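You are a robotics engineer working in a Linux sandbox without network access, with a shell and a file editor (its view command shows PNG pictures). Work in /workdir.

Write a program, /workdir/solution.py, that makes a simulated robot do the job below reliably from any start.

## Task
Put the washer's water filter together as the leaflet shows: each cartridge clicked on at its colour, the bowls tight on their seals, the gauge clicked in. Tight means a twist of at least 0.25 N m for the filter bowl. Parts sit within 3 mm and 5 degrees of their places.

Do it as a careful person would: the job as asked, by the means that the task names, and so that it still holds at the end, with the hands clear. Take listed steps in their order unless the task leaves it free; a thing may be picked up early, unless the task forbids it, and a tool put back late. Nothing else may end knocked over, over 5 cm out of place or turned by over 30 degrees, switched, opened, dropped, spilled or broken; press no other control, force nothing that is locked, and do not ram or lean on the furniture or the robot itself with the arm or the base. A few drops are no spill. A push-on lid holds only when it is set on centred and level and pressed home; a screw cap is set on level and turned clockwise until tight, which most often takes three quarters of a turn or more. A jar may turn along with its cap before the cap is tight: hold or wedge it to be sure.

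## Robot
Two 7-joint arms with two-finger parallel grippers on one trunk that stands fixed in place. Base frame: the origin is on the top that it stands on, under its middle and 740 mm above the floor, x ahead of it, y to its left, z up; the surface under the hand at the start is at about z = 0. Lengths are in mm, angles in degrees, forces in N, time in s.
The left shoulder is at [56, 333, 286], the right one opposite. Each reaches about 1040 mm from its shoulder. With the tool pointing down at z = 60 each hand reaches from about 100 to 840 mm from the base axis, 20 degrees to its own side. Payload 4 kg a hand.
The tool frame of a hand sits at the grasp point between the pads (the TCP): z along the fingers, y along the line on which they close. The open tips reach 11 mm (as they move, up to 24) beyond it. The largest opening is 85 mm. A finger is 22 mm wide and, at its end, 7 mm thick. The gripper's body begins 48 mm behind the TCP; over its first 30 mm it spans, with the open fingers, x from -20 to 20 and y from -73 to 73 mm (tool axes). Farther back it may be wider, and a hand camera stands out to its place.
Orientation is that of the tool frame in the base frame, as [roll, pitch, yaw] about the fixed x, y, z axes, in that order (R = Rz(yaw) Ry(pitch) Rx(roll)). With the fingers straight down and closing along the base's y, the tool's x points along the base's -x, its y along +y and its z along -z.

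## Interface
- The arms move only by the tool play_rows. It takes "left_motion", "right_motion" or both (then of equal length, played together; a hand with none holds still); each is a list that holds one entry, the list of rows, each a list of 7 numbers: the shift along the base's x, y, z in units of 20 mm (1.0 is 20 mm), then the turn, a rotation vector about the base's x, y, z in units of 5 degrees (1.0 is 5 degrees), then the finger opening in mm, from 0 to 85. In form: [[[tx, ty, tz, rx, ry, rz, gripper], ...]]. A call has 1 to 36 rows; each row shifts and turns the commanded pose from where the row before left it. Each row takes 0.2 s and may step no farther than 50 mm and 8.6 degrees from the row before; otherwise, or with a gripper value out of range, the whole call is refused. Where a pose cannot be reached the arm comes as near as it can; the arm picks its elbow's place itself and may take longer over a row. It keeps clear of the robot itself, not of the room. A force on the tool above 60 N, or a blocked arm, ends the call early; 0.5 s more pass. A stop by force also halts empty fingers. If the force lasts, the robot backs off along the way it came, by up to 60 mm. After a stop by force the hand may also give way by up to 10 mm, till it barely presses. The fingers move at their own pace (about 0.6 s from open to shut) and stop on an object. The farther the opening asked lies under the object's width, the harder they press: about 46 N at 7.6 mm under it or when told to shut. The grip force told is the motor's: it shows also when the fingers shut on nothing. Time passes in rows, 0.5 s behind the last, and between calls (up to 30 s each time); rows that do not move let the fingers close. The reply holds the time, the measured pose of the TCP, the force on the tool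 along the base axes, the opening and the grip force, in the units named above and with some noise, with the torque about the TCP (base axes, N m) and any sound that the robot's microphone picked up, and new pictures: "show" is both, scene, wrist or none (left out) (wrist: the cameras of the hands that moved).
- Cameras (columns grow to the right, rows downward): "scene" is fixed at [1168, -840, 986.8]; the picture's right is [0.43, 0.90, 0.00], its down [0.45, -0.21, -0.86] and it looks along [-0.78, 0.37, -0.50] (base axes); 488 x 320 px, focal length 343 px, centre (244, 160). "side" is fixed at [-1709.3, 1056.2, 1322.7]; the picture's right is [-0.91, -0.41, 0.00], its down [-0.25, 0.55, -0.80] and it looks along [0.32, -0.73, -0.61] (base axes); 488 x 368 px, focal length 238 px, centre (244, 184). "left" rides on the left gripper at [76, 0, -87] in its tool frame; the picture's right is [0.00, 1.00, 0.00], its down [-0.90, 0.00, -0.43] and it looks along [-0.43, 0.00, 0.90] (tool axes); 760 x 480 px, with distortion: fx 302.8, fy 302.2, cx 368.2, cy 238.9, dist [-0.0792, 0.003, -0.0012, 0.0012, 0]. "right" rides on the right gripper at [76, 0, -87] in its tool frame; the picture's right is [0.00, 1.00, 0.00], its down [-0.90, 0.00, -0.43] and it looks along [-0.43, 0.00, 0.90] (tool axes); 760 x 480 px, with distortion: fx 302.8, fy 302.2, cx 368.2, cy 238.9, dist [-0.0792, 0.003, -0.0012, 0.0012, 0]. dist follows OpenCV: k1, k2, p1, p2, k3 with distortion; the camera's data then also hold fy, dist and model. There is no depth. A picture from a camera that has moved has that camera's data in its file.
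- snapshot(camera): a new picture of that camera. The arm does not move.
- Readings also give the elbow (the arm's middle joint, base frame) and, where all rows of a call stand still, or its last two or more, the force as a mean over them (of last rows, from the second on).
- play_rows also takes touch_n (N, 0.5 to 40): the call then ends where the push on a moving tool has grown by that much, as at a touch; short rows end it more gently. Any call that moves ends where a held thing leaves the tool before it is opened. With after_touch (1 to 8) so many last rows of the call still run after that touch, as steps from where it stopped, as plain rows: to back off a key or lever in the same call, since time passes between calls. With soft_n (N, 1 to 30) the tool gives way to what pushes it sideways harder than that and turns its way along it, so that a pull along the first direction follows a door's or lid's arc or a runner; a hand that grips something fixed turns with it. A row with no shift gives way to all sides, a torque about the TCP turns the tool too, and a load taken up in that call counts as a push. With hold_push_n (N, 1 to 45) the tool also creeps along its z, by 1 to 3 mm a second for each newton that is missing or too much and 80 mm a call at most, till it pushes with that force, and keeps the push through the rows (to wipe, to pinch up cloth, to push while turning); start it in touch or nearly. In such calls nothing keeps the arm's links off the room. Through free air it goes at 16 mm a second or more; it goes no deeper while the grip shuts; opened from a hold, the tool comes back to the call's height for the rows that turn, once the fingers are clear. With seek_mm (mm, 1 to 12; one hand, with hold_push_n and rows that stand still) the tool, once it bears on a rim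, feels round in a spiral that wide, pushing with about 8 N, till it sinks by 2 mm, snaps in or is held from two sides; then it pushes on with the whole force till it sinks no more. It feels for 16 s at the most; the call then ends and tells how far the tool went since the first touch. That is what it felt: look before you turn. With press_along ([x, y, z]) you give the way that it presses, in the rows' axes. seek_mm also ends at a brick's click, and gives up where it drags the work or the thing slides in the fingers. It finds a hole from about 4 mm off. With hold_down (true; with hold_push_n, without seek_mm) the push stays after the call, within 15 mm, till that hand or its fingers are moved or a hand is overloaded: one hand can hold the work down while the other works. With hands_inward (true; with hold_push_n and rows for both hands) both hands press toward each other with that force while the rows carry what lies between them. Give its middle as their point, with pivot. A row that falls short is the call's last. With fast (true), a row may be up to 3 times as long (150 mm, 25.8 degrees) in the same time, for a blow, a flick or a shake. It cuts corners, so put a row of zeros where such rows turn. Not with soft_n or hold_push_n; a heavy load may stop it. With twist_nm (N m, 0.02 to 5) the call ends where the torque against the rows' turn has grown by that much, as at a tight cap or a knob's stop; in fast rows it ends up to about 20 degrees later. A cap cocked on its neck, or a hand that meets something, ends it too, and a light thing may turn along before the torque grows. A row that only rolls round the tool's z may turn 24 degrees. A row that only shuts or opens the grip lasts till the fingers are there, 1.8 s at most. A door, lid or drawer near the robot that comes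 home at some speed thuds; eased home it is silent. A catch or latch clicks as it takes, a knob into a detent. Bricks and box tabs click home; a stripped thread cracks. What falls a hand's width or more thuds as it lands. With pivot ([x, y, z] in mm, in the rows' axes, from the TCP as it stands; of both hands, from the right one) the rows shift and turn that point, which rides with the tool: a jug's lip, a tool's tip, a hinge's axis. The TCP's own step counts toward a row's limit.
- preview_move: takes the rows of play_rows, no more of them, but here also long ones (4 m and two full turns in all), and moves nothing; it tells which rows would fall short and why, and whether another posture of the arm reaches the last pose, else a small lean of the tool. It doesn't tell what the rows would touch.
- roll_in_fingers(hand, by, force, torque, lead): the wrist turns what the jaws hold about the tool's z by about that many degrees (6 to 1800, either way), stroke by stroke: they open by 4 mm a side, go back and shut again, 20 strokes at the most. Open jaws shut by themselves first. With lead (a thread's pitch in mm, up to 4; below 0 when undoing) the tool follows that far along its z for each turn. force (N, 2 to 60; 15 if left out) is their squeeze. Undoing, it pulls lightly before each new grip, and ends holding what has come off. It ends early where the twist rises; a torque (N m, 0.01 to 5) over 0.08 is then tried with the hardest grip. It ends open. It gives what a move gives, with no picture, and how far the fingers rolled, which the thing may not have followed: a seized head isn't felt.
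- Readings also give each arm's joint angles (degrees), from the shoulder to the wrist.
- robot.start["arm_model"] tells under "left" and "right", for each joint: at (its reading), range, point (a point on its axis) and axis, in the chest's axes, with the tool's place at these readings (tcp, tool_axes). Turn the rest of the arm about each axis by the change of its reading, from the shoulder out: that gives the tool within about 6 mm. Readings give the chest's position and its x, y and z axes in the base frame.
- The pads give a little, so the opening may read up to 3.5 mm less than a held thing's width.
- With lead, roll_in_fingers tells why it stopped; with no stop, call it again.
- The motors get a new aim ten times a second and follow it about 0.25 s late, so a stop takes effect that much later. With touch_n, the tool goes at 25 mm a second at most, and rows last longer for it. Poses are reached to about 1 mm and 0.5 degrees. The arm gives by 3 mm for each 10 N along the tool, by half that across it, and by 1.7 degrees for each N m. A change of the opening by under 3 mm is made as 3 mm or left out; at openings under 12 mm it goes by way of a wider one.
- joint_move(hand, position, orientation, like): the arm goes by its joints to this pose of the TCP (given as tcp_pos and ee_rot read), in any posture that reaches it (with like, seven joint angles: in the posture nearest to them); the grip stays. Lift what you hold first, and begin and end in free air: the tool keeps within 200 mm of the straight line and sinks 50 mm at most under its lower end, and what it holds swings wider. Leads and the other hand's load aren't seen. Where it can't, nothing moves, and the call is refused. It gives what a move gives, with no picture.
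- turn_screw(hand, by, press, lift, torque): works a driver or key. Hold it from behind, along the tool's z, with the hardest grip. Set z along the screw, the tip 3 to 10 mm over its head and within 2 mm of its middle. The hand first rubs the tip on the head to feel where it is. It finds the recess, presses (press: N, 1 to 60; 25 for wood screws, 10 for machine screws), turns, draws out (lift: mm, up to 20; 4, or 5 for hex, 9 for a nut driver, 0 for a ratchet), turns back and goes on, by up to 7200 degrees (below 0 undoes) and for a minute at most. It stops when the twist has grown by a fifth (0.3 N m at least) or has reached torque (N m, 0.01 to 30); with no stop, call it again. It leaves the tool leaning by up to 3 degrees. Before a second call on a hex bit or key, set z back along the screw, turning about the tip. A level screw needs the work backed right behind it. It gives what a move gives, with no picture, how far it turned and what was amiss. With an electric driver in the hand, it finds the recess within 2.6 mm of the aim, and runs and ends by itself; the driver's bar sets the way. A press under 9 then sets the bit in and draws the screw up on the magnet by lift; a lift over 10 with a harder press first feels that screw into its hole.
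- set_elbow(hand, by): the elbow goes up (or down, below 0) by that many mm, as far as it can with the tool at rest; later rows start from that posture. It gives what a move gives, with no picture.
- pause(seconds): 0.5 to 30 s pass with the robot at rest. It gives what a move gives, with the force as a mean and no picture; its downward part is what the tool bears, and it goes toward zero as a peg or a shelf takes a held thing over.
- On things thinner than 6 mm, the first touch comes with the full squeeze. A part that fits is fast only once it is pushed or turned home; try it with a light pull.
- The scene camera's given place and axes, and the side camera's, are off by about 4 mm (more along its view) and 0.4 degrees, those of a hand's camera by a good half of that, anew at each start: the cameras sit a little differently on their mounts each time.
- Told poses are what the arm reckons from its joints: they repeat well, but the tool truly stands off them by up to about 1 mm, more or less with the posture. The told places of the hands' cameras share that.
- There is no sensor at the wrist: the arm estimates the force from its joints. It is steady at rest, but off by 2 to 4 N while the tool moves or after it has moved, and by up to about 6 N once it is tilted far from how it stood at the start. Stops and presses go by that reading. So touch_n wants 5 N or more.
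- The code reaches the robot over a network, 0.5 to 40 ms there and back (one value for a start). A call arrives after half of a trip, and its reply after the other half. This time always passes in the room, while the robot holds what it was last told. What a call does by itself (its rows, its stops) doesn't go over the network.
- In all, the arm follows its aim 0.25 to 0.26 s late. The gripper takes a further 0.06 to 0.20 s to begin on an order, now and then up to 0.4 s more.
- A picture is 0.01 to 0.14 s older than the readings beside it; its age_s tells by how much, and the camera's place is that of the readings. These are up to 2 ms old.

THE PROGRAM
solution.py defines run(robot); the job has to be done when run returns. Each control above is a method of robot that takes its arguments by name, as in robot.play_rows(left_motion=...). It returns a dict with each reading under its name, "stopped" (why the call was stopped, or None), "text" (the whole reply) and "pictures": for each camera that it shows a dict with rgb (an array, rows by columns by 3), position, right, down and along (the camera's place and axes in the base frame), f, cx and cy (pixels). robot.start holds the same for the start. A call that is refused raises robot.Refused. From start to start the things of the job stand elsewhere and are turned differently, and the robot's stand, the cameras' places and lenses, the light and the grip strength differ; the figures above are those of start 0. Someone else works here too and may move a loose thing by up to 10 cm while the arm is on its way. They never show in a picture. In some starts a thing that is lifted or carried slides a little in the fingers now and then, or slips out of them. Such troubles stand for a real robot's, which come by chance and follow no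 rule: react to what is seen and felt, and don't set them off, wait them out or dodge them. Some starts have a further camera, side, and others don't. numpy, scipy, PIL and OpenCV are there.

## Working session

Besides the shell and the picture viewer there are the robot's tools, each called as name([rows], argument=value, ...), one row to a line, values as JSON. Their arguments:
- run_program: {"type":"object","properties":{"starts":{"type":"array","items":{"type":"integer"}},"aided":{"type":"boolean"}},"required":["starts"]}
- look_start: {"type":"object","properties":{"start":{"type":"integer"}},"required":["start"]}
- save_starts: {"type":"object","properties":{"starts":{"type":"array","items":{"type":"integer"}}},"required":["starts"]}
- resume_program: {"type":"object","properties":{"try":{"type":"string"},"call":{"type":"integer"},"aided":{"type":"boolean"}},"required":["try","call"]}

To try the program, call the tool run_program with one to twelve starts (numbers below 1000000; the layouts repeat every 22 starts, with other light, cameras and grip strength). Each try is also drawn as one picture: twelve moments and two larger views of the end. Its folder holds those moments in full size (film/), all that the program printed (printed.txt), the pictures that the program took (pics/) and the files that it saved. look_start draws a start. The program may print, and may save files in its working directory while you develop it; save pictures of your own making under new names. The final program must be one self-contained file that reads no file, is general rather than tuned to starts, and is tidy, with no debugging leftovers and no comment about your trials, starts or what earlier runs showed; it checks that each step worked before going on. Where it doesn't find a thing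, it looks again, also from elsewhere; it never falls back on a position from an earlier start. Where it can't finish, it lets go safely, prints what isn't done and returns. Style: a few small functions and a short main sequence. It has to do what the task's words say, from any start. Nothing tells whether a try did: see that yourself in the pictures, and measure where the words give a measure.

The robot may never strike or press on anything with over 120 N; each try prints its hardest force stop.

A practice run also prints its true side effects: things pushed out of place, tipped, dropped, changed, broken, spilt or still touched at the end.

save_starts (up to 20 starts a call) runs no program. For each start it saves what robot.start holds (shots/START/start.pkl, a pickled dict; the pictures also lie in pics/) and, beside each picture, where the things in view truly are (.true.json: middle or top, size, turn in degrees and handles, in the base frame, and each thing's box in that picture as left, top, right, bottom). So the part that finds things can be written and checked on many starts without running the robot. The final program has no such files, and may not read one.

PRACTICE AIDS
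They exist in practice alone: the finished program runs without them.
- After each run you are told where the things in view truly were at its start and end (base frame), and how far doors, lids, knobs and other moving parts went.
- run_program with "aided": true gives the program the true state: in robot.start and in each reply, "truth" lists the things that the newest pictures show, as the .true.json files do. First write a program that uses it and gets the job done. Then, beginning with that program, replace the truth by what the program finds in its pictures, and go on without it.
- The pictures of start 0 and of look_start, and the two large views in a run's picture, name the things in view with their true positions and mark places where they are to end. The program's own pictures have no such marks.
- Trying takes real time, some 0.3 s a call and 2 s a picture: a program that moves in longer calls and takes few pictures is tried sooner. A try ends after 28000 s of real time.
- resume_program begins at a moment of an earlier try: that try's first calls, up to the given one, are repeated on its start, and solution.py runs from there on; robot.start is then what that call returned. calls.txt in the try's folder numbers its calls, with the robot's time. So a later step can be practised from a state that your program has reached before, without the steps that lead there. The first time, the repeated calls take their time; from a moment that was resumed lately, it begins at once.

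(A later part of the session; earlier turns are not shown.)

```bash
cd /workdir && wc -l src/*.py exp/dev.py && cat dev.sh
```

```text
  122 src/a_head.py
  152 src/b_shapes.py
  124 src/c_views.py
  191 src/d_search.py
  145 src/e_arm.py
  147 src/f_motion.py
  122 src/g_plan.py
  138 src/h_scene.py
  106 src/i_steps.py
  231 src/j_main.py
   60 exp/dev.py
 1538 total
#!/bin/sh
cat src/*.py exp/dev.py > solution.py && python3 -c "import solution"
```

```bash
cd /workdir && cat src/a_head.py src/b_shapes.py
```

```text
"""Assemble the water filter: seals, cartridges, bowls and gauge, in the leaflet's order.

Lengths are in mm and angles in degrees, all in the robot's base frame unless said otherwise.
"""
from contextlib import suppress
from copy import copy
from dataclasses import dataclass, replace
from itertools import chain, product

import cv2
import numpy as np
from scipy import ndimage
from scipy.spatial.transform import Rotation

X, Y, UP = np.eye(3)


class Setback(Exception):
    """A step did not work; the scene has to be looked at again."""


# ---------------------------------------------------------------- geometry

def norm(v):
    return np.linalg.norm(v, axis=-1)


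def unit(v):
    v = np.asarray(v, float)
    return v / np.maximum(norm(v), 1e-9)[..., None]


def dot(a, b):
    return np.einsum("...i,...i", a, b)


def apply(turns, v):
    return np.einsum("...ij,...j->...i", turns, v)


def flipped(turns):
    return np.swapaxes(turns, -1, -2)


def turn(axis, degrees):
    """Rotation matrices about one axis, for any array of angles."""
    cross = np.cross(np.eye(3), axis)
    angle = np.radians(degrees)[..., None, None]
    return np.eye(3) + np.sin(angle) * cross + (1 - np.cos(angle)) * (cross @ cross)


def rotvec(turns):
    return Rotation.from_matrix(turns.reshape(-1, 3, 3)).as_rotvec(degrees=True).reshape(turns.shape[:-1])


def from_rotvec(v):
    return Rotation.from_rotvec(v, degrees=True).as_matrix()


def frame(z, y):
    """Frames with the given z axis and a y axis as near to the given one as can be."""
    z, y = np.broadcast_arrays(unit(z), y)
    x = unit(np.cross(y, z))
    return np.stack([x, np.cross(z, x), z], -1)


def frame_about(z):
    return frame(z, Y if abs(z[1]) < 0.8 else X)


def heading(degrees):
    return turn(UP, degrees) @ X


def angle_between(a, b):
    return np.degrees(np.arccos(np.clip(dot(unit(a), unit(b)), -1, 1)))


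@dataclass
class Box:
    centre: np.ndarray
    axes: np.ndarray
    half: tuple

    def distance(self, points):
        out = np.abs((points - self.centre) @ self.axes) - self.half
        return norm(np.maximum(out, 0)) + np.minimum(out.max(-1), 0)


@dataclass
class Cylinder:
    centre: np.ndarray
    axis: np.ndarray
    radius: float
    half: float

    def distance(self, points):
        offset = points - self.centre
        along = offset @ self.axis
        side = np.sqrt(np.maximum(dot(offset, offset) - along ** 2, 0)) - self.radius
        end = np.abs(along) - self.half
        return np.hypot(np.maximum(side, 0), np.maximum(end, 0)) + np.minimum(np.maximum(side, end), 0)


@dataclass
class Rod:
    start: np.ndarray
    end: np.ndarray
    radius: float

    def distance(self, points):
        span, offset = self.end - self.start, points - self.start
        share = np.clip(offset @ span / (span @ span), 0, 1)
        return norm(offset - share[..., None] * span) - self.radius


def clearance(points, radii, solids):
    """Least gap between a set of balls (last but one axis) and the solids or the table."""
    gap = points[..., 2]
    for solid in solids:
        gap = np.minimum(gap, solid.distance(points))
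    return (gap - radii).min(-1)


# ---------------------------------------------------------------- the things, each in its own frame
# A part's z axis points up when it is fitted. The head's origin lies on the table under its middle neck.

CARTRIDGES = ("sediment", "carbon", "resin")
SIZES = {"ring": (27.5, 2), "bowl": (27, 45), "gauge": (19, 16.5), **dict.fromkeys(CARTRIDGES, (16, 39))}
NECKS = np.array([[-85.0, 0, 0], [0, 0, 0], [85, 0, 0]])
PORT = np.array([-42.5, -75, 0])
LABEL = np.array([0, -40, 36.0])
BLOCK_TOP, NECK_TOP, SPIGOT_TOP, PORT_TOP = 36, 52, 60, 24
PAGE = turn(Y, -60)

# Weights on log RGB that make a material brighter than what is around it; ANY takes every contrast.
RED, YELLOW, BLUE, LIGHT, ANY = np.array([[1, -1.6, 0.6], [0.3, 0.7, -1], [-1, 0, 1], [0.6, 0.3, 0.1], [0, 0, 0]])


@dataclass(eq=False)
class Thing:
    kind: str
    centre: np.ndarray
    axes: np.ndarray
    match: float = 0
    directed: bool = False

    @property
    def axis(self):
        return self.axes[:, 2]

    @property
    def foot(self):
        """The middle of the end that goes onto the head."""
        return self.centre - SIZES[self.kind][1] * self.axis

    @property
    def lowest(self):
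        radius, half = SIZES[self.kind]
        rims = [(4.8, -half), (radius, 2.5), (radius, 14.7)] if self.kind == "gauge" else [(radius, -half), (radius, half)]
        return self.centre[2] + min(along * self.axis[2] - out * norm(self.axis[:2]) for out, along in rims)

    def at(self, points):
        return self.centre + points @ self.axes.T

    def moved(self, shift, swing):
        return replace(self, centre=self.centre + shift, axes=from_rotvec(swing) @ self.axes)

    def reversed(self):
        return replace(self, axes=self.axes * [1, -1, -1])

    def box(self, centre, half):
        return Box(self.at(np.array(centre, float)), self.axes, half)

    def solid(self, give=0):
        return Cylinder(self.centre, self.axis, *np.subtract(SIZES[self.kind], give))

    def balls(self):
        radius, half = SIZES[self.kind]
        if self.kind == "ring":
            return np.c_[self.at(25 * spokes(12)), np.full(12, 6)]
        return np.c_[self.at(np.linspace(-1, 1, 4)[:, None] * (half - radius / 2) * UP), np.full(4, radius + 3)]


def spokes(count):
    return heading(np.arange(count) * 360 / count)


def lattice(xs, ys, zs):
    return np.array(list(product(xs, ys, zs)), float)


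def edge(points, outward, along, tone, keep=slice(None)):
    """Rows of point, outward direction, tangent and tone that describe a visible edge."""
    return np.hstack(np.broadcast_arrays(points, outward, along, tone))[keep]


def circle(centre, radius, tone, count=24, keep=slice(None)):
    out = spokes(count)
    return edge(centre + radius * out, out, np.cross(UP, out), tone, keep)


def rectangle(centre, half_x, half_y, tone, spacing=12):
    sides = []
    for out, along, reach, span in ((X, Y, half_x, half_y), (Y, X, half_y, half_x)):
        steps = np.linspace(-0.85, 0.85, max(int(2 * span / spacing), 2))[:, None] * span * along
        sides += [edge(centre + sign * reach * out + steps, sign * out, along, tone) for sign in (1, -1)]
    return np.vstack(sides)


def silhouette(eye, radius, low, high, tone, ends=(-1, 1)):
    """The outline of a cylinder about the z axis as it is seen from the eye."""
    edges, out, away = [np.empty((0, 12))], spokes(28), np.hypot(*eye[:2])
    if away > radius:
        heights = np.linspace(low + 2, high - 2, int((high - low) / 6) + 2)[:, None] * UP
        for side in heading(np.degrees(np.arctan2(eye[1], eye[0]) + np.arccos(radius / away) * np.array([1, -1]))):
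            edges.append(edge(radius * side + heights, side, UP, tone))
    for end in ends:
        height = high if end > 0 else low
        rim = (out @ eye > radius) != (end * (eye[2] - height) > 0)
        edges.append(edge(radius * out + height * UP, out + end * UP, np.cross(UP, out), tone, rim))
    return np.vstack(edges)


def head_outline(eye):
    edges = [circle(PORT + PORT_TOP * UP, 5.8, -LIGHT, 12), rectangle(np.array([0, -29.5, 3]), 135, 70, ANY, 20)]
    edges[1] = edges[1][edges[1][:, 1] < -75]
    block = rectangle(np.array([0, -8.0, BLOCK_TOP]), 120, 41, BLUE, 16)
    edges.append(block[(dot(eye - block[:, :3], block[:, 3:6]) < 0) & (block[:, 1] < -20)])
    for neck in NECKS:
        far = spokes(20) @ unit((eye - neck) * [1, 1, 0]) < -0.1
        edges += [rectangle(neck + LABEL, 26, 6, -BLUE, 8), circle(neck + 51 * UP, 22.7, LIGHT, 20, far),
                  circle(neck + 51 * UP, 19, -LIGHT, 20)]
    return np.vstack(edges)


def outline(kind, eye):
    """The edges by which a thing is measured, as seen from the eye."""
    if kind == "head":
        return head_outline(eye)
    if kind == "leaflet":
        page = rectangle(np.array([152.0, 0, 0]), 146, 209, ANY, 12)
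        return (page[page[:, 0] < 150].reshape(-1, 4, 3) @ PAGE.T * [[1], [1], [1], [0]]).reshape(-1, 12)
    if kind == "ring":
        out = spokes(32)
        across = unit(np.cross(np.cross(UP, out), eye - 25.5 * out))
        return np.vstack([edge(25.5 * out + 2 * side, side, np.cross(UP, out), RED) for side in (across, -across)])
    if kind == "bowl":
        return np.vstack([silhouette(eye, 27, -45, -31, BLUE), silhouette(eye, 26, -29, 45, -LIGHT, (1,))])
    if kind == "gauge":
        dial = circle(14.7 * UP, 17.6, LIGHT, keep=slice(24 * (eye[2] > 0.2 * norm(eye))))
        stem = silhouette(eye, 4.8, -16.5, -3, YELLOW, (-1,))
        return np.vstack([silhouette(eye, 19, 2.5, 14.7, ANY), dial, stem[:len(stem) * (eye[2] < 0.4 * norm(eye))]])
    return silhouette(eye, 16, -39, 39, {"sediment": ANY, "carbon": -LIGHT, "resin": YELLOW}[kind])


def head_solids(head):
    necks = [Cylinder(head.at(neck), UP, radius, top) for neck in NECKS for radius, top in ((22.7, NECK_TOP), (6, SPIGOT_TOP))]
    return necks + [head.box((0, -8, 0), (120, 41, BLOCK_TOP)), head.box((0, -29.5, 0), (135, 70, 4)),
                    head.box((0, 0, 0), (138, 11, 30)), head.box(PORT, (11, 11, PORT_TOP))]


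def leaflet_solids(leaflet):
    page = Box(leaflet.at(PAGE @ [150, 0, -20]), leaflet.axes @ PAGE, (155, 216, 20))
    return [page, leaflet.box((142, 0, 70), (57, 216, 70))]


def span(low, high):
    return Box(np.add(low, high) / 2, np.eye(3), np.subtract(high, low) / 2)


def ironing_solids(table_side):
    """The ironing board and its iron, which stand just beyond the table's left side."""
    return [span((-800, table_side + 8, -100), (370, 1100, 140)), span((40, table_side + 55, 0), (245, 1100, 295))]
```

```bash
cd /workdir && cat src/c_views.py src/d_search.py
```

```text
# ---------------------------------------------------------------- measuring in pictures

class View:
    """A picture of a hand camera. mount is that camera's error (shift and turn), shared by its pictures."""

    def __init__(self, picture, mount, hand):
        self.lens, self.mount = picture, mount
        u, _, v = np.linalg.svd([picture["right"], picture["down"], picture["along"]])
        self.told_axes = (u @ v).T
        self.tones = np.log(cv2.GaussianBlur(np.float32(picture["rgb"]), (0, 0), 0.7) + 4)
        self.clear = np.zeros(self.tones.shape[:2], np.float32)
        self.clear[3:-3, 3:-3] = 1
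        self.clear = self.without(hand).clear

    def without(self, balls):
        """The same view with all that these balls hide left out."""
        view, shell = copy(self), unit(lattice(*[(-2, -1, 1, 2)] * 3))
        view.clear = self.clear.copy()
        for ball in balls:
            points = ball[:3] + ball[3] * shell
            if (unit(points - self.eye) @ self.axes[:, 2] > 0.25).all():
                cv2.fillConvexPoly(view.clear, cv2.convexHull(np.int32(self.project(points))), 0)
        return view

    @property
    def eye(self):
        return self.lens["position"] + self.told_axes @ self.mount[:3]

    @property
    def axes(self):
        return self.told_axes @ from_rotvec(self.mount[3:])

    def project(self, points):
        lens, local = self.lens, (points - self.eye.astype(points.dtype)) @ self.axes.astype(points.dtype)
        x, y = (np.clip(local[..., i] / np.maximum(local[..., 2], 1), -1.9, 1.9) for i in (0, 1))
        k1, k2, p1, p2, k3 = map(float, lens.get("dist", np.zeros(5)))
        r = x * x + y * y
        gain = 1 + r * (k1 + r * (k2 + r * k3))
        u = lens["f"] * (x * gain + 2 * p1 * x * y + p2 * (r + 2 * x * x)) + lens["cx"]
        v = lens.get("fy", lens["f"]) * (y * gain + p1 * (r + 2 * y * y) + 2 * p2 * x * y) + lens["cy"]
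        return np.stack([np.where(local[..., 2] > 1, u, -99), v], -1)

    def look_up(self, image, points):
        return sample(image, self.project(points))


def sample(image, pixels, method=cv2.INTER_LINEAR):
    grid = np.float32(pixels).reshape(len(pixels), -1, 2)
    return cv2.remap(image, grid, None, method).reshape(pixels.shape[:-1] + image.shape[2:])


def trace(thing, view, reach):
    """Follow a thing's outline in a picture, up to reach mm to either side.

    Gives the points in view, how each moves across its edge (pixels per mm), how far off its edge
    was found (pixels) and how distinct that is (0 to 1).
    """
    edges = outline(thing.kind, (view.eye - thing.centre) @ thing.axes)
    points, outward, along = thing.at(edges[:, :3]), edges[:, 3:6] @ thing.axes.T, edges[:, 6:9] @ thing.axes.T
    pixels = view.project(points)
    rates = (view.project(points[:, None] + 0.1 * np.eye(3)) - pixels[:, None]) / 0.1
    normal = unit(apply(flipped(rates), along)[:, ::-1] * [1, -1])
    normal *= np.sign(dot(apply(rates, normal), outward))[:, None]
    steps = np.linspace(-1, 1, 33)
    offsets = steps * np.maximum(reach * view.lens["f"] / norm(points - view.eye), 2.5)[:, None]
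    inner, outer = (sample(view.tones, pixels[:, None] + (offsets + side)[..., None] * normal[:, None], cv2.INTER_CUBIC)
                    for side in (-0.8, 0.8))
    tones = edges[:, None, 9:]
    contrast = np.where(tones.any(-1), dot(inner - outer, tones), 0.6 * norm(inner - outer))
    contrast *= sample(view.clear, pixels[:, None] + offsets[..., None] * normal[:, None])
    best = (np.sqrt(np.maximum(contrast, 0)) * np.exp(-steps ** 2 / 2)).argmax(1)
    rows, seen = np.arange(len(best)), sample(view.clear, pixels) > 0.99
    distinct = np.clip(contrast[rows, best] / 0.06 - 0.3, 0, 1)
    return points[seen], apply(rates, normal)[seen], offsets[rows, best][seen], distinct[seen]


def leverage(points, rates, pivot):
    return np.c_[rates, np.radians(np.cross(points - pivot, rates))]


def robust_step(rates, misses, weights, scale, spread, so_far):
    """Least squares that discounts outliers and keeps so_far plus the step within its spread."""
    stiffness, step = 1 / np.square(spread), np.zeros(len(so_far))
    for _ in range(6):
        trust = rates.T * weights / (1 + ((misses - rates @ step) / scale) ** 2)
        step = np.linalg.solve(trust @ rates + np.diag(stiffness), trust @ misses - stiffness * so_far)
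    return step


FREE, FLAT = (10, 10, 10, 10, 10, 10), (10, 10, 1e-3, 1e-3, 1e-3, 10)


def fit(thing, views, spread=FREE, basis=np.eye(3), reaches=(6, 5, 4, 3, 2, 2, 1.5)):
    """Move a thing till its outline lies on the edges in the pictures; its match tells how much of it does."""
    moved, basis = np.zeros(6), np.kron(np.eye(2), basis)
    for reach in reaches:
        points, rates, misses, distinct = map(np.concatenate, zip(*(trace(thing, view, reach) for view in views)))
        scale = np.maximum(0.3 * reach * norm(rates), 0.6)
        step = robust_step(leverage(points, rates, thing.centre) @ basis, misses, distinct, scale, spread, moved)
        thing, moved = thing.moved(*(basis @ step).reshape(2, 3)), moved + step
    hits = distinct * (np.abs(misses) < np.maximum(norm(rates), 1))
    return replace(thing, match=hits.sum() / max(len(hits), 24))


def calibrate(head, views, mounts):
    """Find the head's pose together with the errors of the cameras' mounts, which are corrected in place."""
    spread = np.r_[FLAT, np.tile([2, 2, 4, 0.3, 0.3, 0.3], len(mounts))]
    for mount in mounts:
        mount[:] = 0
    for reach in (7, 6, 5, 4, 3, 2, 2, 1.5, 1.5):
        rows = []
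        for view in views:
            points, rates, misses, distinct = trace(head, view, reach)
            own = -leverage(points, rates, view.eye) @ np.kron(np.eye(2), view.axes)
            rows.append(np.c_[leverage(points, rates, head.centre),
                              np.hstack([own * (mount is view.mount) for mount in mounts]), misses, distinct])
        rows = np.vstack(rows)
        step = robust_step(rows[:, :-2], *rows[:, -2:].T, 0.35 * reach, spread, np.r_[np.zeros(6), np.ravel(mounts)])
        head = head.moved(step[:3], step[3:6])
        for mount, change in zip(mounts, step[6:].reshape(-1, 6)):
            mount += change
    return fit(head, views, FLAT, reaches=(1.5,))


# ---------------------------------------------------------------- finding things

CELL = 4
CORNER, CELLS = np.array([20.0, -760, 0]), (170, 356, 32)
CUES = ("red", "yellow", "wood", "dark", "white", "blue", "tint", "edges")


def ramp(value, low, high):
    return np.clip((value - low) / (high - low), 0, 1)


def table_tone(views):
    """The table's colour in one camera's pictures; all other colours are judged against it."""
    spots = lattice(range(100, 450, 10), range(-500, 450, 10), [0])
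    tones = np.vstack([view.look_up(view.tones, spots)[view.look_up(view.clear, spots) == 1] for view in views])
    return np.median(tones - tones[:, 1:2], 0) + np.median(tones[:, 1])


def cue_maps(view, table):
    tones = view.tones - table
    light = tones[..., 1]
    warm, cool = tones[..., 0] - light, tones[..., 2] - light
    colour = np.hypot(warm - 0.05, cool)
    bright = cv2.morphologyEx(tones[..., 0] - 2 * np.maximum(colour - 0.1, 0), cv2.MORPH_TOPHAT, np.ones((71, 71)))
    tint = cv2.morphologyEx(tones[..., 0], cv2.MORPH_BLACKHAT, np.ones((101, 101)))
    slope = np.hypot(*np.gradient(light))
    return np.dstack([ramp(tones @ RED, 0.15, 0.45), ramp(tones @ YELLOW, 0.45, 0.75), ramp(warm - cool, 0.2, 0.4),
                      ramp(-light - 1.5 * colour, 0.3, 0.65),
                      ramp(bright, 0.05, 0.3) * ramp(colour, 0.25, 0.12) * ramp(light, -0.1, 0.2),
                      ramp(tones @ BLUE, 0.2, 0.5), ramp(tint, 0.1, 0.3), cv2.blur(ramp(slope, 0.015, 0.05), (3, 3))])


def cell_points():
    return np.float32(CORNER + CELL * np.moveaxis(np.indices(CELLS, np.float32), 0, -1))


def cue_volumes(views):
    """For each cue and each cell of the room above the table: in what share of the pictures it shows there."""
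    points, total = cell_points(), np.zeros(CELLS + (len(CUES) + 1,), np.float32)
    for view in views:
        table = table_tone([other for other in views if other.mount is view.mount])
        maps = np.float32(np.dstack([cue_maps(view, table), np.ones_like(view.clear)]) * view.clear[..., None])
        total += view.look_up(maps, points)
    return {cue: total[..., i] / np.maximum(total[..., -1], 3) for i, cue in enumerate(CUES)}


def tube(radius, heights, count=8):
    return np.vstack([radius * spokes(count) + height * UP for height in heights])


def lying(step):
    return frame(heading(np.arange(0, 360, step)), UP)


def patterns(kind):
    """How a thing shows in the volumes: its stances, their heights and (cue, weight, points) terms."""
    upright = np.eye(3)[None]
    if kind == "head":
        body = np.vstack([lattice((-116, -42, 42, 116), (-28, -12, 12, 27), [36]), NECKS + [0, -28, 36]])
        rest = np.vstack([lattice((-128, 128), (-40, 25), [36]), lattice(range(-100, 101, 40), (-58, 46), [36]),
                          NECKS + LABEL + 14 * X, NECKS + LABEL - 14 * X])
        return [(turn(UP, np.arange(0, 360, 3)), (0, 0), [("blue", 1, body), ("blue", -1, rest),
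                                                          ("wood", 0.2, PORT + tube(7, [22], 4))])]
    if kind == "leaflet":
        page, beside = (lattice((6, 30, 60, 90), ys, [0]) @ PAGE.T for ys in ((-190, -150, 150, 190), (-260, -230, 230, 260)))
        return [(turn(UP, np.arange(-36, 37, 2)), (0, 0),
                 [("edges", 1, outline(kind, UP)[::2, :3]), ("edges", -0.5, lattice([-12], range(-200, 201, 50), [0])),
                  ("edges", 0.5, page), ("edges", -1, beside)])]
    if kind == "ring":
        tilted = frame(UP + np.vstack([[0, 0, 0], 0.35 * spokes(6), 0.9 * spokes(8)]), Y)
        return [(tilted, (0, 60), [("red", 1, tube(25.5, [0], 16)), ("red", -0.5, tube(14, [0])), ("red", -0.5, tube(36, [0]))])]
    if kind == "gauge":
        leaning = frame(UP + 1.3 * spokes(12), UP)
        dial = [("white", 1, tube(10, [15])), ("white", -1, tube(26, [15], 12))]
        stem = [("yellow", 1, tube(2, (-12, -6, 0), 3)), ("yellow", -1, tube(14, (-10, 9))), ("tint", 0.3, tube(13, [9]))]
        return [(np.vstack([upright, leaning]), (12, 60), dial), (upright * [1, -1, -1], (16, 28), stem),
                *((stances, (16, 56), stem) for stances in np.split(lying(15), 8))]
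    cue, (radius, half) = {"sediment": "white", "carbon": "dark", "resin": "yellow", "bowl": "tint"}[kind], SIZES[kind]
    along = np.linspace(7 - half, half - 7, 5)
    flanks = np.vstack([lattice((-radius - 9, radius + 9), [0], along), lattice((-8, 8), [0], (-half - 11, half + 11))])
    body = [(cue, 1, lattice((7 - radius, radius - 7), [0], along)), (cue, -1, flanks)]
    standing = (upright, (half, half + 50), [(cue, 1, tube(radius - 7, along[::2], 4)), (cue, -1, tube(radius + 10, along[::2], 6))])
    if kind != "bowl":
        return [standing, (lying(12)[:15], (radius, radius + 50), body)]
    collar = [("blue", 1, tube(26, [-38], 12)), ("blue", -0.5, tube(24, (-58, -18), 6))]
    return [standing] + [(lying(12), (24, 76), collar + [(cue, share * weight, points) for _, weight, points in body])
                         for share in (0.3, 1.5)]


def match_pattern(volumes, stances, heights, terms):
    """For each place on the table: the best score of the pattern, and its stance and height."""
    pad = int(max(norm(points).max() for _, _, points in terms) / CELL) + 2
    padded = {cue: np.pad(np.moveaxis(volumes[cue], 2, 0), pad, "edge") for cue, _, _ in terms}
    low, high = np.array(heights) // CELL

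    def mean(volume, points):
        cells = np.int32(np.round(points / CELL)) + pad
        return sum(volume[z + low:z + high + 1, x:x + CELLS[0], y:y + CELLS[1]] for x, y, z in cells) / len(cells)

    best, chosen, level = np.zeros((3,) + CELLS[:2])
    for index, stance in enumerate(stances):
        score = sum(weight * mean(padded[cue], points @ stance.T) for cue, weight, points in terms)
        better = score.max(0) > best
        best[better], chosen[better], level[better] = score[:, better].max(0), index, score[:, better].argmax(0) + low
    return best, np.int32(chosen), level


def candidates(kind, volumes, count, taken=()):
    """The likeliest poses of a thing outside of the taken solids; match holds the pattern's score."""
    found = []
    for stances, heights, terms in patterns(kind):
        best, chosen, level = match_pattern(volumes, stances, heights, terms)
        peaks = np.argwhere((best == ndimage.maximum_filter(best, 7)) & (best > 0.12))
        things = [Thing(kind, CORNER + CELL * np.array([x, y, level[x, y]]), stances[chosen[x, y]], best[x, y]) for x, y in peaks]
        things = [thing for thing in things if all(solid.distance(thing.centre) > 0 for solid in taken)]
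        found += sorted(things, key=lambda thing: -thing.match)[:count]
    return found


def refine(thing, views, spread, tries, basis=np.eye(3)):
    """Fit again from nearby poses, as one fit may stop at the wrong edges."""
    rng = np.random.default_rng(0)
    for jolt in rng.normal(size=(tries, 6)) * spread * 0.6:
        other = fit(thing.moved(basis @ jolt[:3], basis @ jolt[3:]), views, spread, basis)
        thing = max(thing, other, key=lambda one: one.match)
    return thing


def search(kind, views, volumes, count=1, taken=(), spread=FREE):
    """The best distinct finds of a kind, judged by their colours and their outline together."""
    def merit(score, thing):
        return thing.match + 0.2 * score + (min(thing.lowest + 4, 0) / 20 if kind in SIZES else 0)

    rough = [(guess.match, fit(guess, views, spread)) for guess in candidates(kind, volumes, count + 5, taken)]
    rough = sorted(rough, key=lambda pair: -merit(*pair))[:3 * count + 1]
    fine, found = [(score, refine(thing, views, spread, 5)) for score, thing in rough], []
    for _, thing in sorted(fine, key=lambda pair: -merit(*pair)):
        if all(norm(thing.centre - other.centre) > 30 and norm(thing.foot - other.foot) > 25 for other in found):
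            found.append(thing)
        if len(found) == count:
            break
    return found


def mean_tone(points, views):
    """The log RGB of a patch in each picture that shows all of it."""
    return np.array([view.look_up(view.tones, points).mean(0) for view in views if view.look_up(view.clear, points).min() == 1])


def label_order(head, views):
    """The kind of cartridge for each neck, by the colours of the labels: orange, white and black."""
    patches = [head.at(neck + LABEL + lattice(range(-24, 25, 4), (-4, 0, 4), [0])) for neck in NECKS]
    tones = np.array([np.median(mean_tone(patch, views), 0) for patch in patches])
    orange = (tones @ YELLOW).argmax()
    white = np.where(np.arange(3) == orange, -np.inf, tones @ LIGHT).argmax()
    return ["resin" if i == orange else "sediment" if i == white else "carbon" for i in range(3)]


def hole_shade(cartridge, views):
    """How much darker the middle of the end that goes down is than its rim, or None where no picture tells."""
    shades = []
    for view in views:
        if angle_between(view.eye - cartridge.foot, -cartridge.axis) < 68:
            rim, middle = (mean_tone(cartridge.at(tube(radius, [-39], 12)), [view]) for radius in (11.5, 2.5))
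            if len(rim) and len(middle):
                shades.append((rim - middle)[0] @ LIGHT)
    return np.median(shades) if shades else None


def table_sides(volumes):
    """Where the table ends on the right and on the left."""
    lines, ys = volumes["edges"][20:-20, :, 0].mean(0), CORNER[1] + CELL * np.arange(CELLS[1])
    return [ys[(lines * (side * ys > 420)).argmax()] for side in (-1, 1)]


def laundry(volumes, taken):
    """The heap of blue cloth on the table, as the widest drum that fits into it."""
    spots = cell_points()[:, :, 5]
    cloth = (volumes["blue"][:, :, 5] > 0.4) & (clearance(spots[..., None, :] + 40 * UP, 0, taken) > 10)
    room = CELL * ndimage.distance_transform_edt(np.pad(ndimage.binary_closing(cloth, iterations=2), 1))[1:-1, 1:-1]
    widest = np.unravel_index(room.argmax(), room.shape)
    return [Cylinder(spots[widest] * [1, 1, 0], UP, room.max(), 90)] if room.max() > 55 else []


def clearings(volumes, taken):
    """Spots on the table with nothing but bare table around them."""
    busy = (volumes["edges"][:, :, 0] > 0.45) | (volumes["wood"][:, :, 2] > 0.4) | (volumes["blue"][:, :, 2] > 0.4)
    room, spots = CELL * ndimage.distance_transform_edt(~busy)[::8, ::8], cell_points()[::8, ::8, 0]
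    return np.float64(spots[(room > 48) & (clearance(spots[..., None, :] + 99 * UP, 0, taken) > 70) & (spots[..., 0] < 560)])
```

```bash
cd /workdir && cat src/e_arm.py src/f_motion.py
```

```text
# ---------------------------------------------------------------- the robot's body

CAMERA_AT = np.array([76.0, 0, -87])
MAST = [Cylinder(np.array([0.0, 0, 50]), UP, 62, 60), Box(np.array([-30.0, 0, 90]), np.eye(3), (90, 35, 30)),
        Rod(np.array([-30.0, 0, 100]), np.array([-115.0, 0, 900]), 30)]
DRYING_RACK = Box(np.array([720.0, 340, 900]), np.eye(3), (490, 120, 240))
ROOM = np.array([[-260, -780, -100], [760, 780, 900]])


def tip_reach(opening):
    """How far the fingertips stand out beyond the TCP; they swing on an arc."""
    return np.sqrt(57.15 ** 2 - (opening / 2 - 5.2) ** 2) - 32.8


def finger_balls(opening):
    """Balls (x, y, z, radius in the tool frame) that fill the two fingers."""
    balls = [(x, 4, 4, 4) for x in (-7, 0, 7)]
    balls += [(x, out, depth, radius) for x in (-5, 5) for out, depth, radius in
              ((6, 11, 6), (7, 19, 7), (7, 28, 7), (9, 37, 9), (21, 47, 12), (8, 52, 12))]
    return np.array([(x, side * (opening / 2 + out), tip_reach(opening) - depth, radius)
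                     for side in (-1, 1) for x, out, depth, radius in balls])


def body_balls(opening):
    """Balls that fill the gripper's linkage, its housing and its camera, with a margin."""
    balls = [(0, side * y, z, radius) for side in (-1, 1) for y, z, radius in
             ((34 + opening / 3, -50, 19), (52, -72, 21), (50, -90, 22), (22, -70, 23))]
    balls += [(x, y, -61, 13) for x in (-9, 9) for y in (-11, 11)]
    balls += [(0, 0, -102, 44), (0, 0, -140, 50), (-40, 0, -94, 22), (-40, 0, -114, 22),
              (50, 0, -106, 18), (78, -12, -94, 24), (78, 12, -94, 24), (62, -25, -155, 27), (62, 25, -155, 27)]
    return np.array(balls, float)


def hand_balls(opening):
    return np.vstack([finger_balls(opening), body_balls(opening)])


def mask_balls(opening):
    """Balls that cover what the hand hides of its own camera's picture."""
    linkage = [(x, side * y, z, radius) for x in (-8, 8) for side in (-1, 1) for y, z, radius in
               ((25 + opening * 0.45, -45, 11), (42 + opening / 5, -58, 12), (54, -72, 14), (10 + opening / 3, -52, 12))]
    palm = [(x, y, z, 13) for x, z in ((8, -58), (20, -74)) for y in (-24, -8, 8, 24)]
    return np.vstack([finger_balls(opening) + [0, 0, 0, 2], linkage, palm])


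def euler_zyz(turns, sign):
    middle = sign * np.arccos(np.clip(turns[..., 2, 2], -1, 1))
    first = np.arctan2(sign * turns[..., 1, 2], sign * turns[..., 0, 2])
    last = np.arctan2(sign * turns[..., 2, 1], -sign * turns[..., 2, 0])
    return np.degrees(np.stack([first, middle, last], -1))


class Chain:
    """Kinematics of one arm. Every method takes arrays of postures or poses."""

    def __init__(self, start, side):
        model, chest = start["arm_model"][side], np.array(start["chest axes"])
        self.at, self.limits = np.array(model["at"]), np.array(model["range"])
        self.points = np.array(model["point"]) @ chest + start["chest position"]
        self.axes = unit(np.array(model["axis"]) @ chest)
        self.tcp, self.tool = read_pose(start, side)
        points, axes, tcp, tool = self.forward(np.zeros(7))
        self.base = frame(UP, axes[1])
        self.signs = np.sign([axes[j] @ self.base[:, 1 if j % 2 else 2] for j in range(7)])
        self.shoulder = np.r_[points[0, :2], points[1, 2]]
        self.upper, self.fore, self.hand = np.diff([points[1, 2], points[3, 2], points[5, 2], tcp[2]])
        self.flange = self.base.T @ tool
        self.column = Rod(self.shoulder * [1, 1, 0], self.shoulder, 56)

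    def forward(self, joints):
        """Joint points, joint axes, TCP and tool frame."""
        total, shift, points, axes = np.eye(3), np.zeros(joints.shape[:-1] + (3,)), [], []
        for j in range(7):
            points.append(total @ self.points[j] + shift)
            total = total @ turn(self.axes[j], joints[..., j] - self.at[j])
            axes.append(total @ self.axes[j])
            shift = points[-1] - total @ self.points[j]
        return np.stack(points, -2), np.stack(axes, -2), total @ self.tcp + shift, total @ self.tool

    def follow(self, joints, place, tool):
        """The least change of posture that reaches a pose, and how far it still falls short."""
        for step in range(5):
            points, axes, tcp, now = self.forward(joints)
            error = np.concatenate([(place - tcp) / 300, np.radians(rotvec(tool @ flipped(now)))], -1)
            if step == 4:
                return joints, 300 * norm(error)
            rates = np.concatenate([np.cross(axes, tcp[..., None, :] - points) / 300, axes], -1)
            pull = np.linalg.solve(flipped(rates) @ rates + 1e-4 * np.eye(6), error[..., None])
            joints = joints + np.clip(np.degrees(rates @ pull)[..., 0], -20, 20)

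    def postures(self, places, tools, swivels=range(-80, 81, 20)):
        """Elbow-up postures for the poses, as (index of the pose, joint angles)."""
        reach = (places - self.hand * tools[:, :, 2] - self.shoulder) @ self.base
        bend = (dot(reach, reach) - self.upper ** 2 - self.fore ** 2) / (2 * self.upper * self.fore)
        index = np.flatnonzero(np.abs(bend) < 0.99)
        bend, line = np.degrees(np.arccos(bend[index])), unit(reach[index])
        inner = self.upper * UP + self.fore * turn(Y, bend) @ UP
        level = unit(np.cross(UP, line))
        found = []
        for swivel, lean in product(np.radians(swivels), (1, -1)):
            hinge = np.cos(swivel) * level + np.sin(swivel) * np.cross(line, level)
            upper = frame(line, hinge) @ flipped(frame(inner, Y))
            rest = flipped(self.base @ upper @ turn(Y, bend)) @ tools[index] @ self.flange.T
            found.append(np.c_[euler_zyz(upper, lean), bend, euler_zyz(rest, 1)] * self.signs)
        index, joints = np.tile(index, len(found)), np.vstack(found)
        keep = self.slack(joints) > 0
        return index[keep], joints[keep]

    def slack(self, joints):
        """Degrees left to the nearest joint limit; the stretched elbow counts as one."""
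        room = np.minimum(joints - self.limits[:, 0], self.limits[:, 1] - joints)
        return np.minimum(room.min(-1), np.abs(joints[..., 3]) - 12)

    def rods(self, joints):
        points, _, tcp, tool = self.forward(joints)
        camera = tcp + tool @ CAMERA_AT
        return [self.column, Rod(points[1], points[3], 62),
                Rod(points[3], points[5], 58), Rod(points[5], tcp, 60), Rod(points[6], camera, 40)]

    def balls(self, joints, on_tool):
        """Centres and radii of balls that fill the links, followed by those that ride on the tool."""
        points, _, tcp, tool = self.forward(joints)
        path = np.concatenate([points[..., [1, 3, 5], :], (tcp - 170 * tool[..., 2])[..., None, :]], -2)
        shares = np.linspace(0.2, 1, 5)[:, None]
        links = [path[..., [j], :] + shares * (path[..., [j + 1], :] - path[..., [j], :]) for j in range(3)]
        centres = np.concatenate(links + [tcp[..., None, :] + on_tool[:, :3] @ flipped(tool)], -2)
        return centres, np.r_[np.repeat([62, 56, 50], 5), on_tool[:, 3]]

    def freedom(self, centres, radii):
        """Least gap that these balls keep to the arm's own column and upper arm, and to the bounds of the room."""
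        own = (self.column.distance(centres) - radii)[..., 6:].min(-1)
        upper = (norm(centres[..., 13:, None, :] - centres[..., None, :4, :]).min(-1) - radii[13:] - 50).min(-1)
        walls = (np.minimum(centres - ROOM[0], ROOM[1] - centres).min(-1) - radii).min(-1)
        return np.minimum(np.minimum(own, upper), walls)

    def clearance(self, joints, solids, on_tool):
        centres, radii = self.balls(joints, on_tool)
        return np.minimum(clearance(centres, radii, solids), self.freedom(centres, radii))


def read_pose(reply, side):
    turned = Rotation.from_euler("xyz", reply[side + "_ee_rot"], degrees=True)
    return np.array(reply[side + "_tcp_pos"], float), turned.as_matrix()


# ---------------------------------------------------------------- moving an arm

JOINT_WEIGHTS = np.array([1, 1.3, 1, 1, 0.6, 0.7, 0.3])


def find_route(limb, start, goal, solids, balls, rng):
    """Postures with free straight lines between them that lead to the goal, by two random trees."""
    ends = np.array([start, goal])
    gaps, slack = limb.clearance(ends, solids, balls) - 3, min(limb.slack(ends).min(), 5)

    def advance(first, last):
        joints = np.linspace(first, last, int(np.abs(last - first).max() / 3) + 2)
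        away = norm((joints[:, None] - ends) * JOINT_WEIGHTS)
        wanted = np.minimum((gaps + np.maximum(away - 12, 0) / 2).min(-1), 20)
        free = (limb.slack(joints) >= slack) & (limb.clearance(joints, solids, balls) > wanted)
        return last if free.all() else joints[max(free.argmin() - 3, 0)]

    def grow(tree, aim):
        path = tree[norm((np.array([path[-1] for path in tree]) - aim) * JOINT_WEIGHTS).argmin()]
        tree.append(path + [advance(path[-1], aim)])
        return tree[-1][-1]

    if advance(start, goal) is goal:
        return [goal]
    trees = [[start]], [[goal]]
    for attempt in range(600):
        near, far = trees[attempt % 2], trees[1 - attempt % 2]
        reached = grow(near, near[rng.integers(len(near))][-1] + rng.normal(size=7) * rng.uniform(10, 50))
        if grow(far, reached) is reached:
            rest, route = trees[0][-1][1:] + trees[1][-1][-2::-1], [start]
            while rest:
                skip = next((i for i in range(len(rest) - 1, 0, -1) if advance(route[-1], rest[i]) is rest[i]), 0)
                route, rest = route + [rest[skip]], rest[skip + 1:]
            return route[1:]
    raise Setback("no free way for the arm")


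class Arm:
    """One arm with its gripper and its camera. held is the part in the fingers, in the tool's frame."""

    def __init__(self, robot, side):
        self.robot, self.side, self.chain = robot, side, Chain(robot.start, side)
        self.mount, self.opening, self.held, self.parked = np.zeros(6), 85, None, False
        self.read(robot.start)
        self.free_height = self.place[2]

    def read(self, reply):
        self.place, self.tool = read_pose(reply, self.side)
        self.joints, self.width, self.force, self.torque = (
            np.array(reply[f"{self.side}_{name}"]) for name in ("joint angles", "width", "contact_force", "ft_torque"))
        self.stopped, self.text = reply.get("stopped"), reply.get("text", "")

    def call(self, control, **arguments):
        try:
            self.read(control(**arguments))
        except self.robot.Refused as refusal:
            raise Setback(f"refused: {refusal}") from None
        if self.held and (self.width < 2 or "left the tool" in (self.stopped or "")):
            kind, self.held = self.held.kind, None
            raise Setback(f"the {kind} slipped out of the fingers")

    @property
    def part(self):
        """The held part in the base frame."""
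        return replace(self.held, centre=self.place + self.tool @ self.held.centre, axes=self.tool @ self.held.axes)

    def hold(self, part):
        self.held = replace(part, centre=(part.centre - self.place) @ self.tool, axes=self.tool.T @ part.axes)

    def balls(self):
        return np.vstack([hand_balls(self.width)] + ([self.held.balls()] if self.held else []))

    def view(self):
        picture, balls = self.robot.snapshot(camera=self.side)["pictures"][self.side], mask_balls(self.width)
        return View(picture, self.mount, np.c_[self.place + balls[:, :3] @ self.tool.T, balls[:, 3]])

    def play(self, shift, swing, count, **options):
        """Shift and turn the tool in so many equal rows."""
        row = [float(value) for value in (*shift / count / 20, *swing / count / 5, self.opening)]
        self.call(self.robot.play_rows, **{self.side + "_motion": [[row] * count]}, **options)

    def stay(self, count=2, **options):
        self.play(np.zeros(3), np.zeros(3), count, **options)

    def roll(self, angle, step, **options):
        """Turn the upright tool about its own axis."""
        self.play(np.zeros(3), angle * UP, int(abs(angle) / step) + 1, **options)

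    def grip(self, opening):
        self.opening = opening
        self.stay()

    def let_go(self, opening):
        self.held = None
        self.grip(min(opening, 85))

    def move(self, place, tool=None, step=25, **options):
        """Go straight to a pose."""
        shift, swing = place - self.place, np.zeros(3) if tool is None else rotvec(tool @ self.tool.T)
        self.play(shift, swing, int(np.clip(np.ceil(max(norm(shift) / step, norm(swing) / 8)), 1, 36)), **options)

    def settle(self, place, tool=None, within=0.7):
        """Go straight to a pose through free air and take out what the arm misses it by."""
        for _ in range(3):
            self.move(place, tool)
            if self.stopped:
                raise Setback(self.stopped)
            if norm(place - self.place) < within:
                return
        if norm(place - self.place) > within + 3:
            raise Setback("the arm does not reach its aim")

    def lower(self, place, tool=None, touch=7):
        """Go down to a place till something is touched; gives how far above it the tool ends."""
        for _ in range(2):
            self.move(place, tool, step=5, touch_n=touch)
            if not self.stopped or self.place[2] - place[2] < 10:
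                break
        return self.place[2] - place[2]

    def rise(self):
        """Go straight back up to where the last travel ended."""
        if self.place[2] < self.free_height - 5:
            self.settle(np.r_[self.place[:2], self.free_height], within=6)

    def travel(self, goal, solids, rng):
        """Go by the joints to a posture, keeping clear of the solids."""
        balls = self.balls()
        for attempt in range(4):
            try:
                for joints in find_route(self.chain, self.joints, goal, solids, balls, rng):
                    for share in np.arange(np.abs(joints - self.joints)[:6].max() // (45 / (1 + attempt)) + 1, 0, -1):
                        self.swing_to(self.joints + (joints - self.joints) / share)
                return
            except Setback:
                if attempt == 3 or self.stopped or len(balls) != len(self.balls()):
                    raise

    def swing_to(self, joints):
        place, tool = self.chain.forward(joints)[2:]
        self.call(self.robot.joint_move, hand=self.side, position=place.tolist(), like=joints.tolist(),
                  orientation=Rotation.from_matrix(tool).as_euler("xyz", degrees=True).tolist())
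        self.free_height = self.place[2]
        if self.stopped or np.abs(self.joints - joints).max() > 30:
            raise Setback(self.stopped or "the arm took another posture")
```

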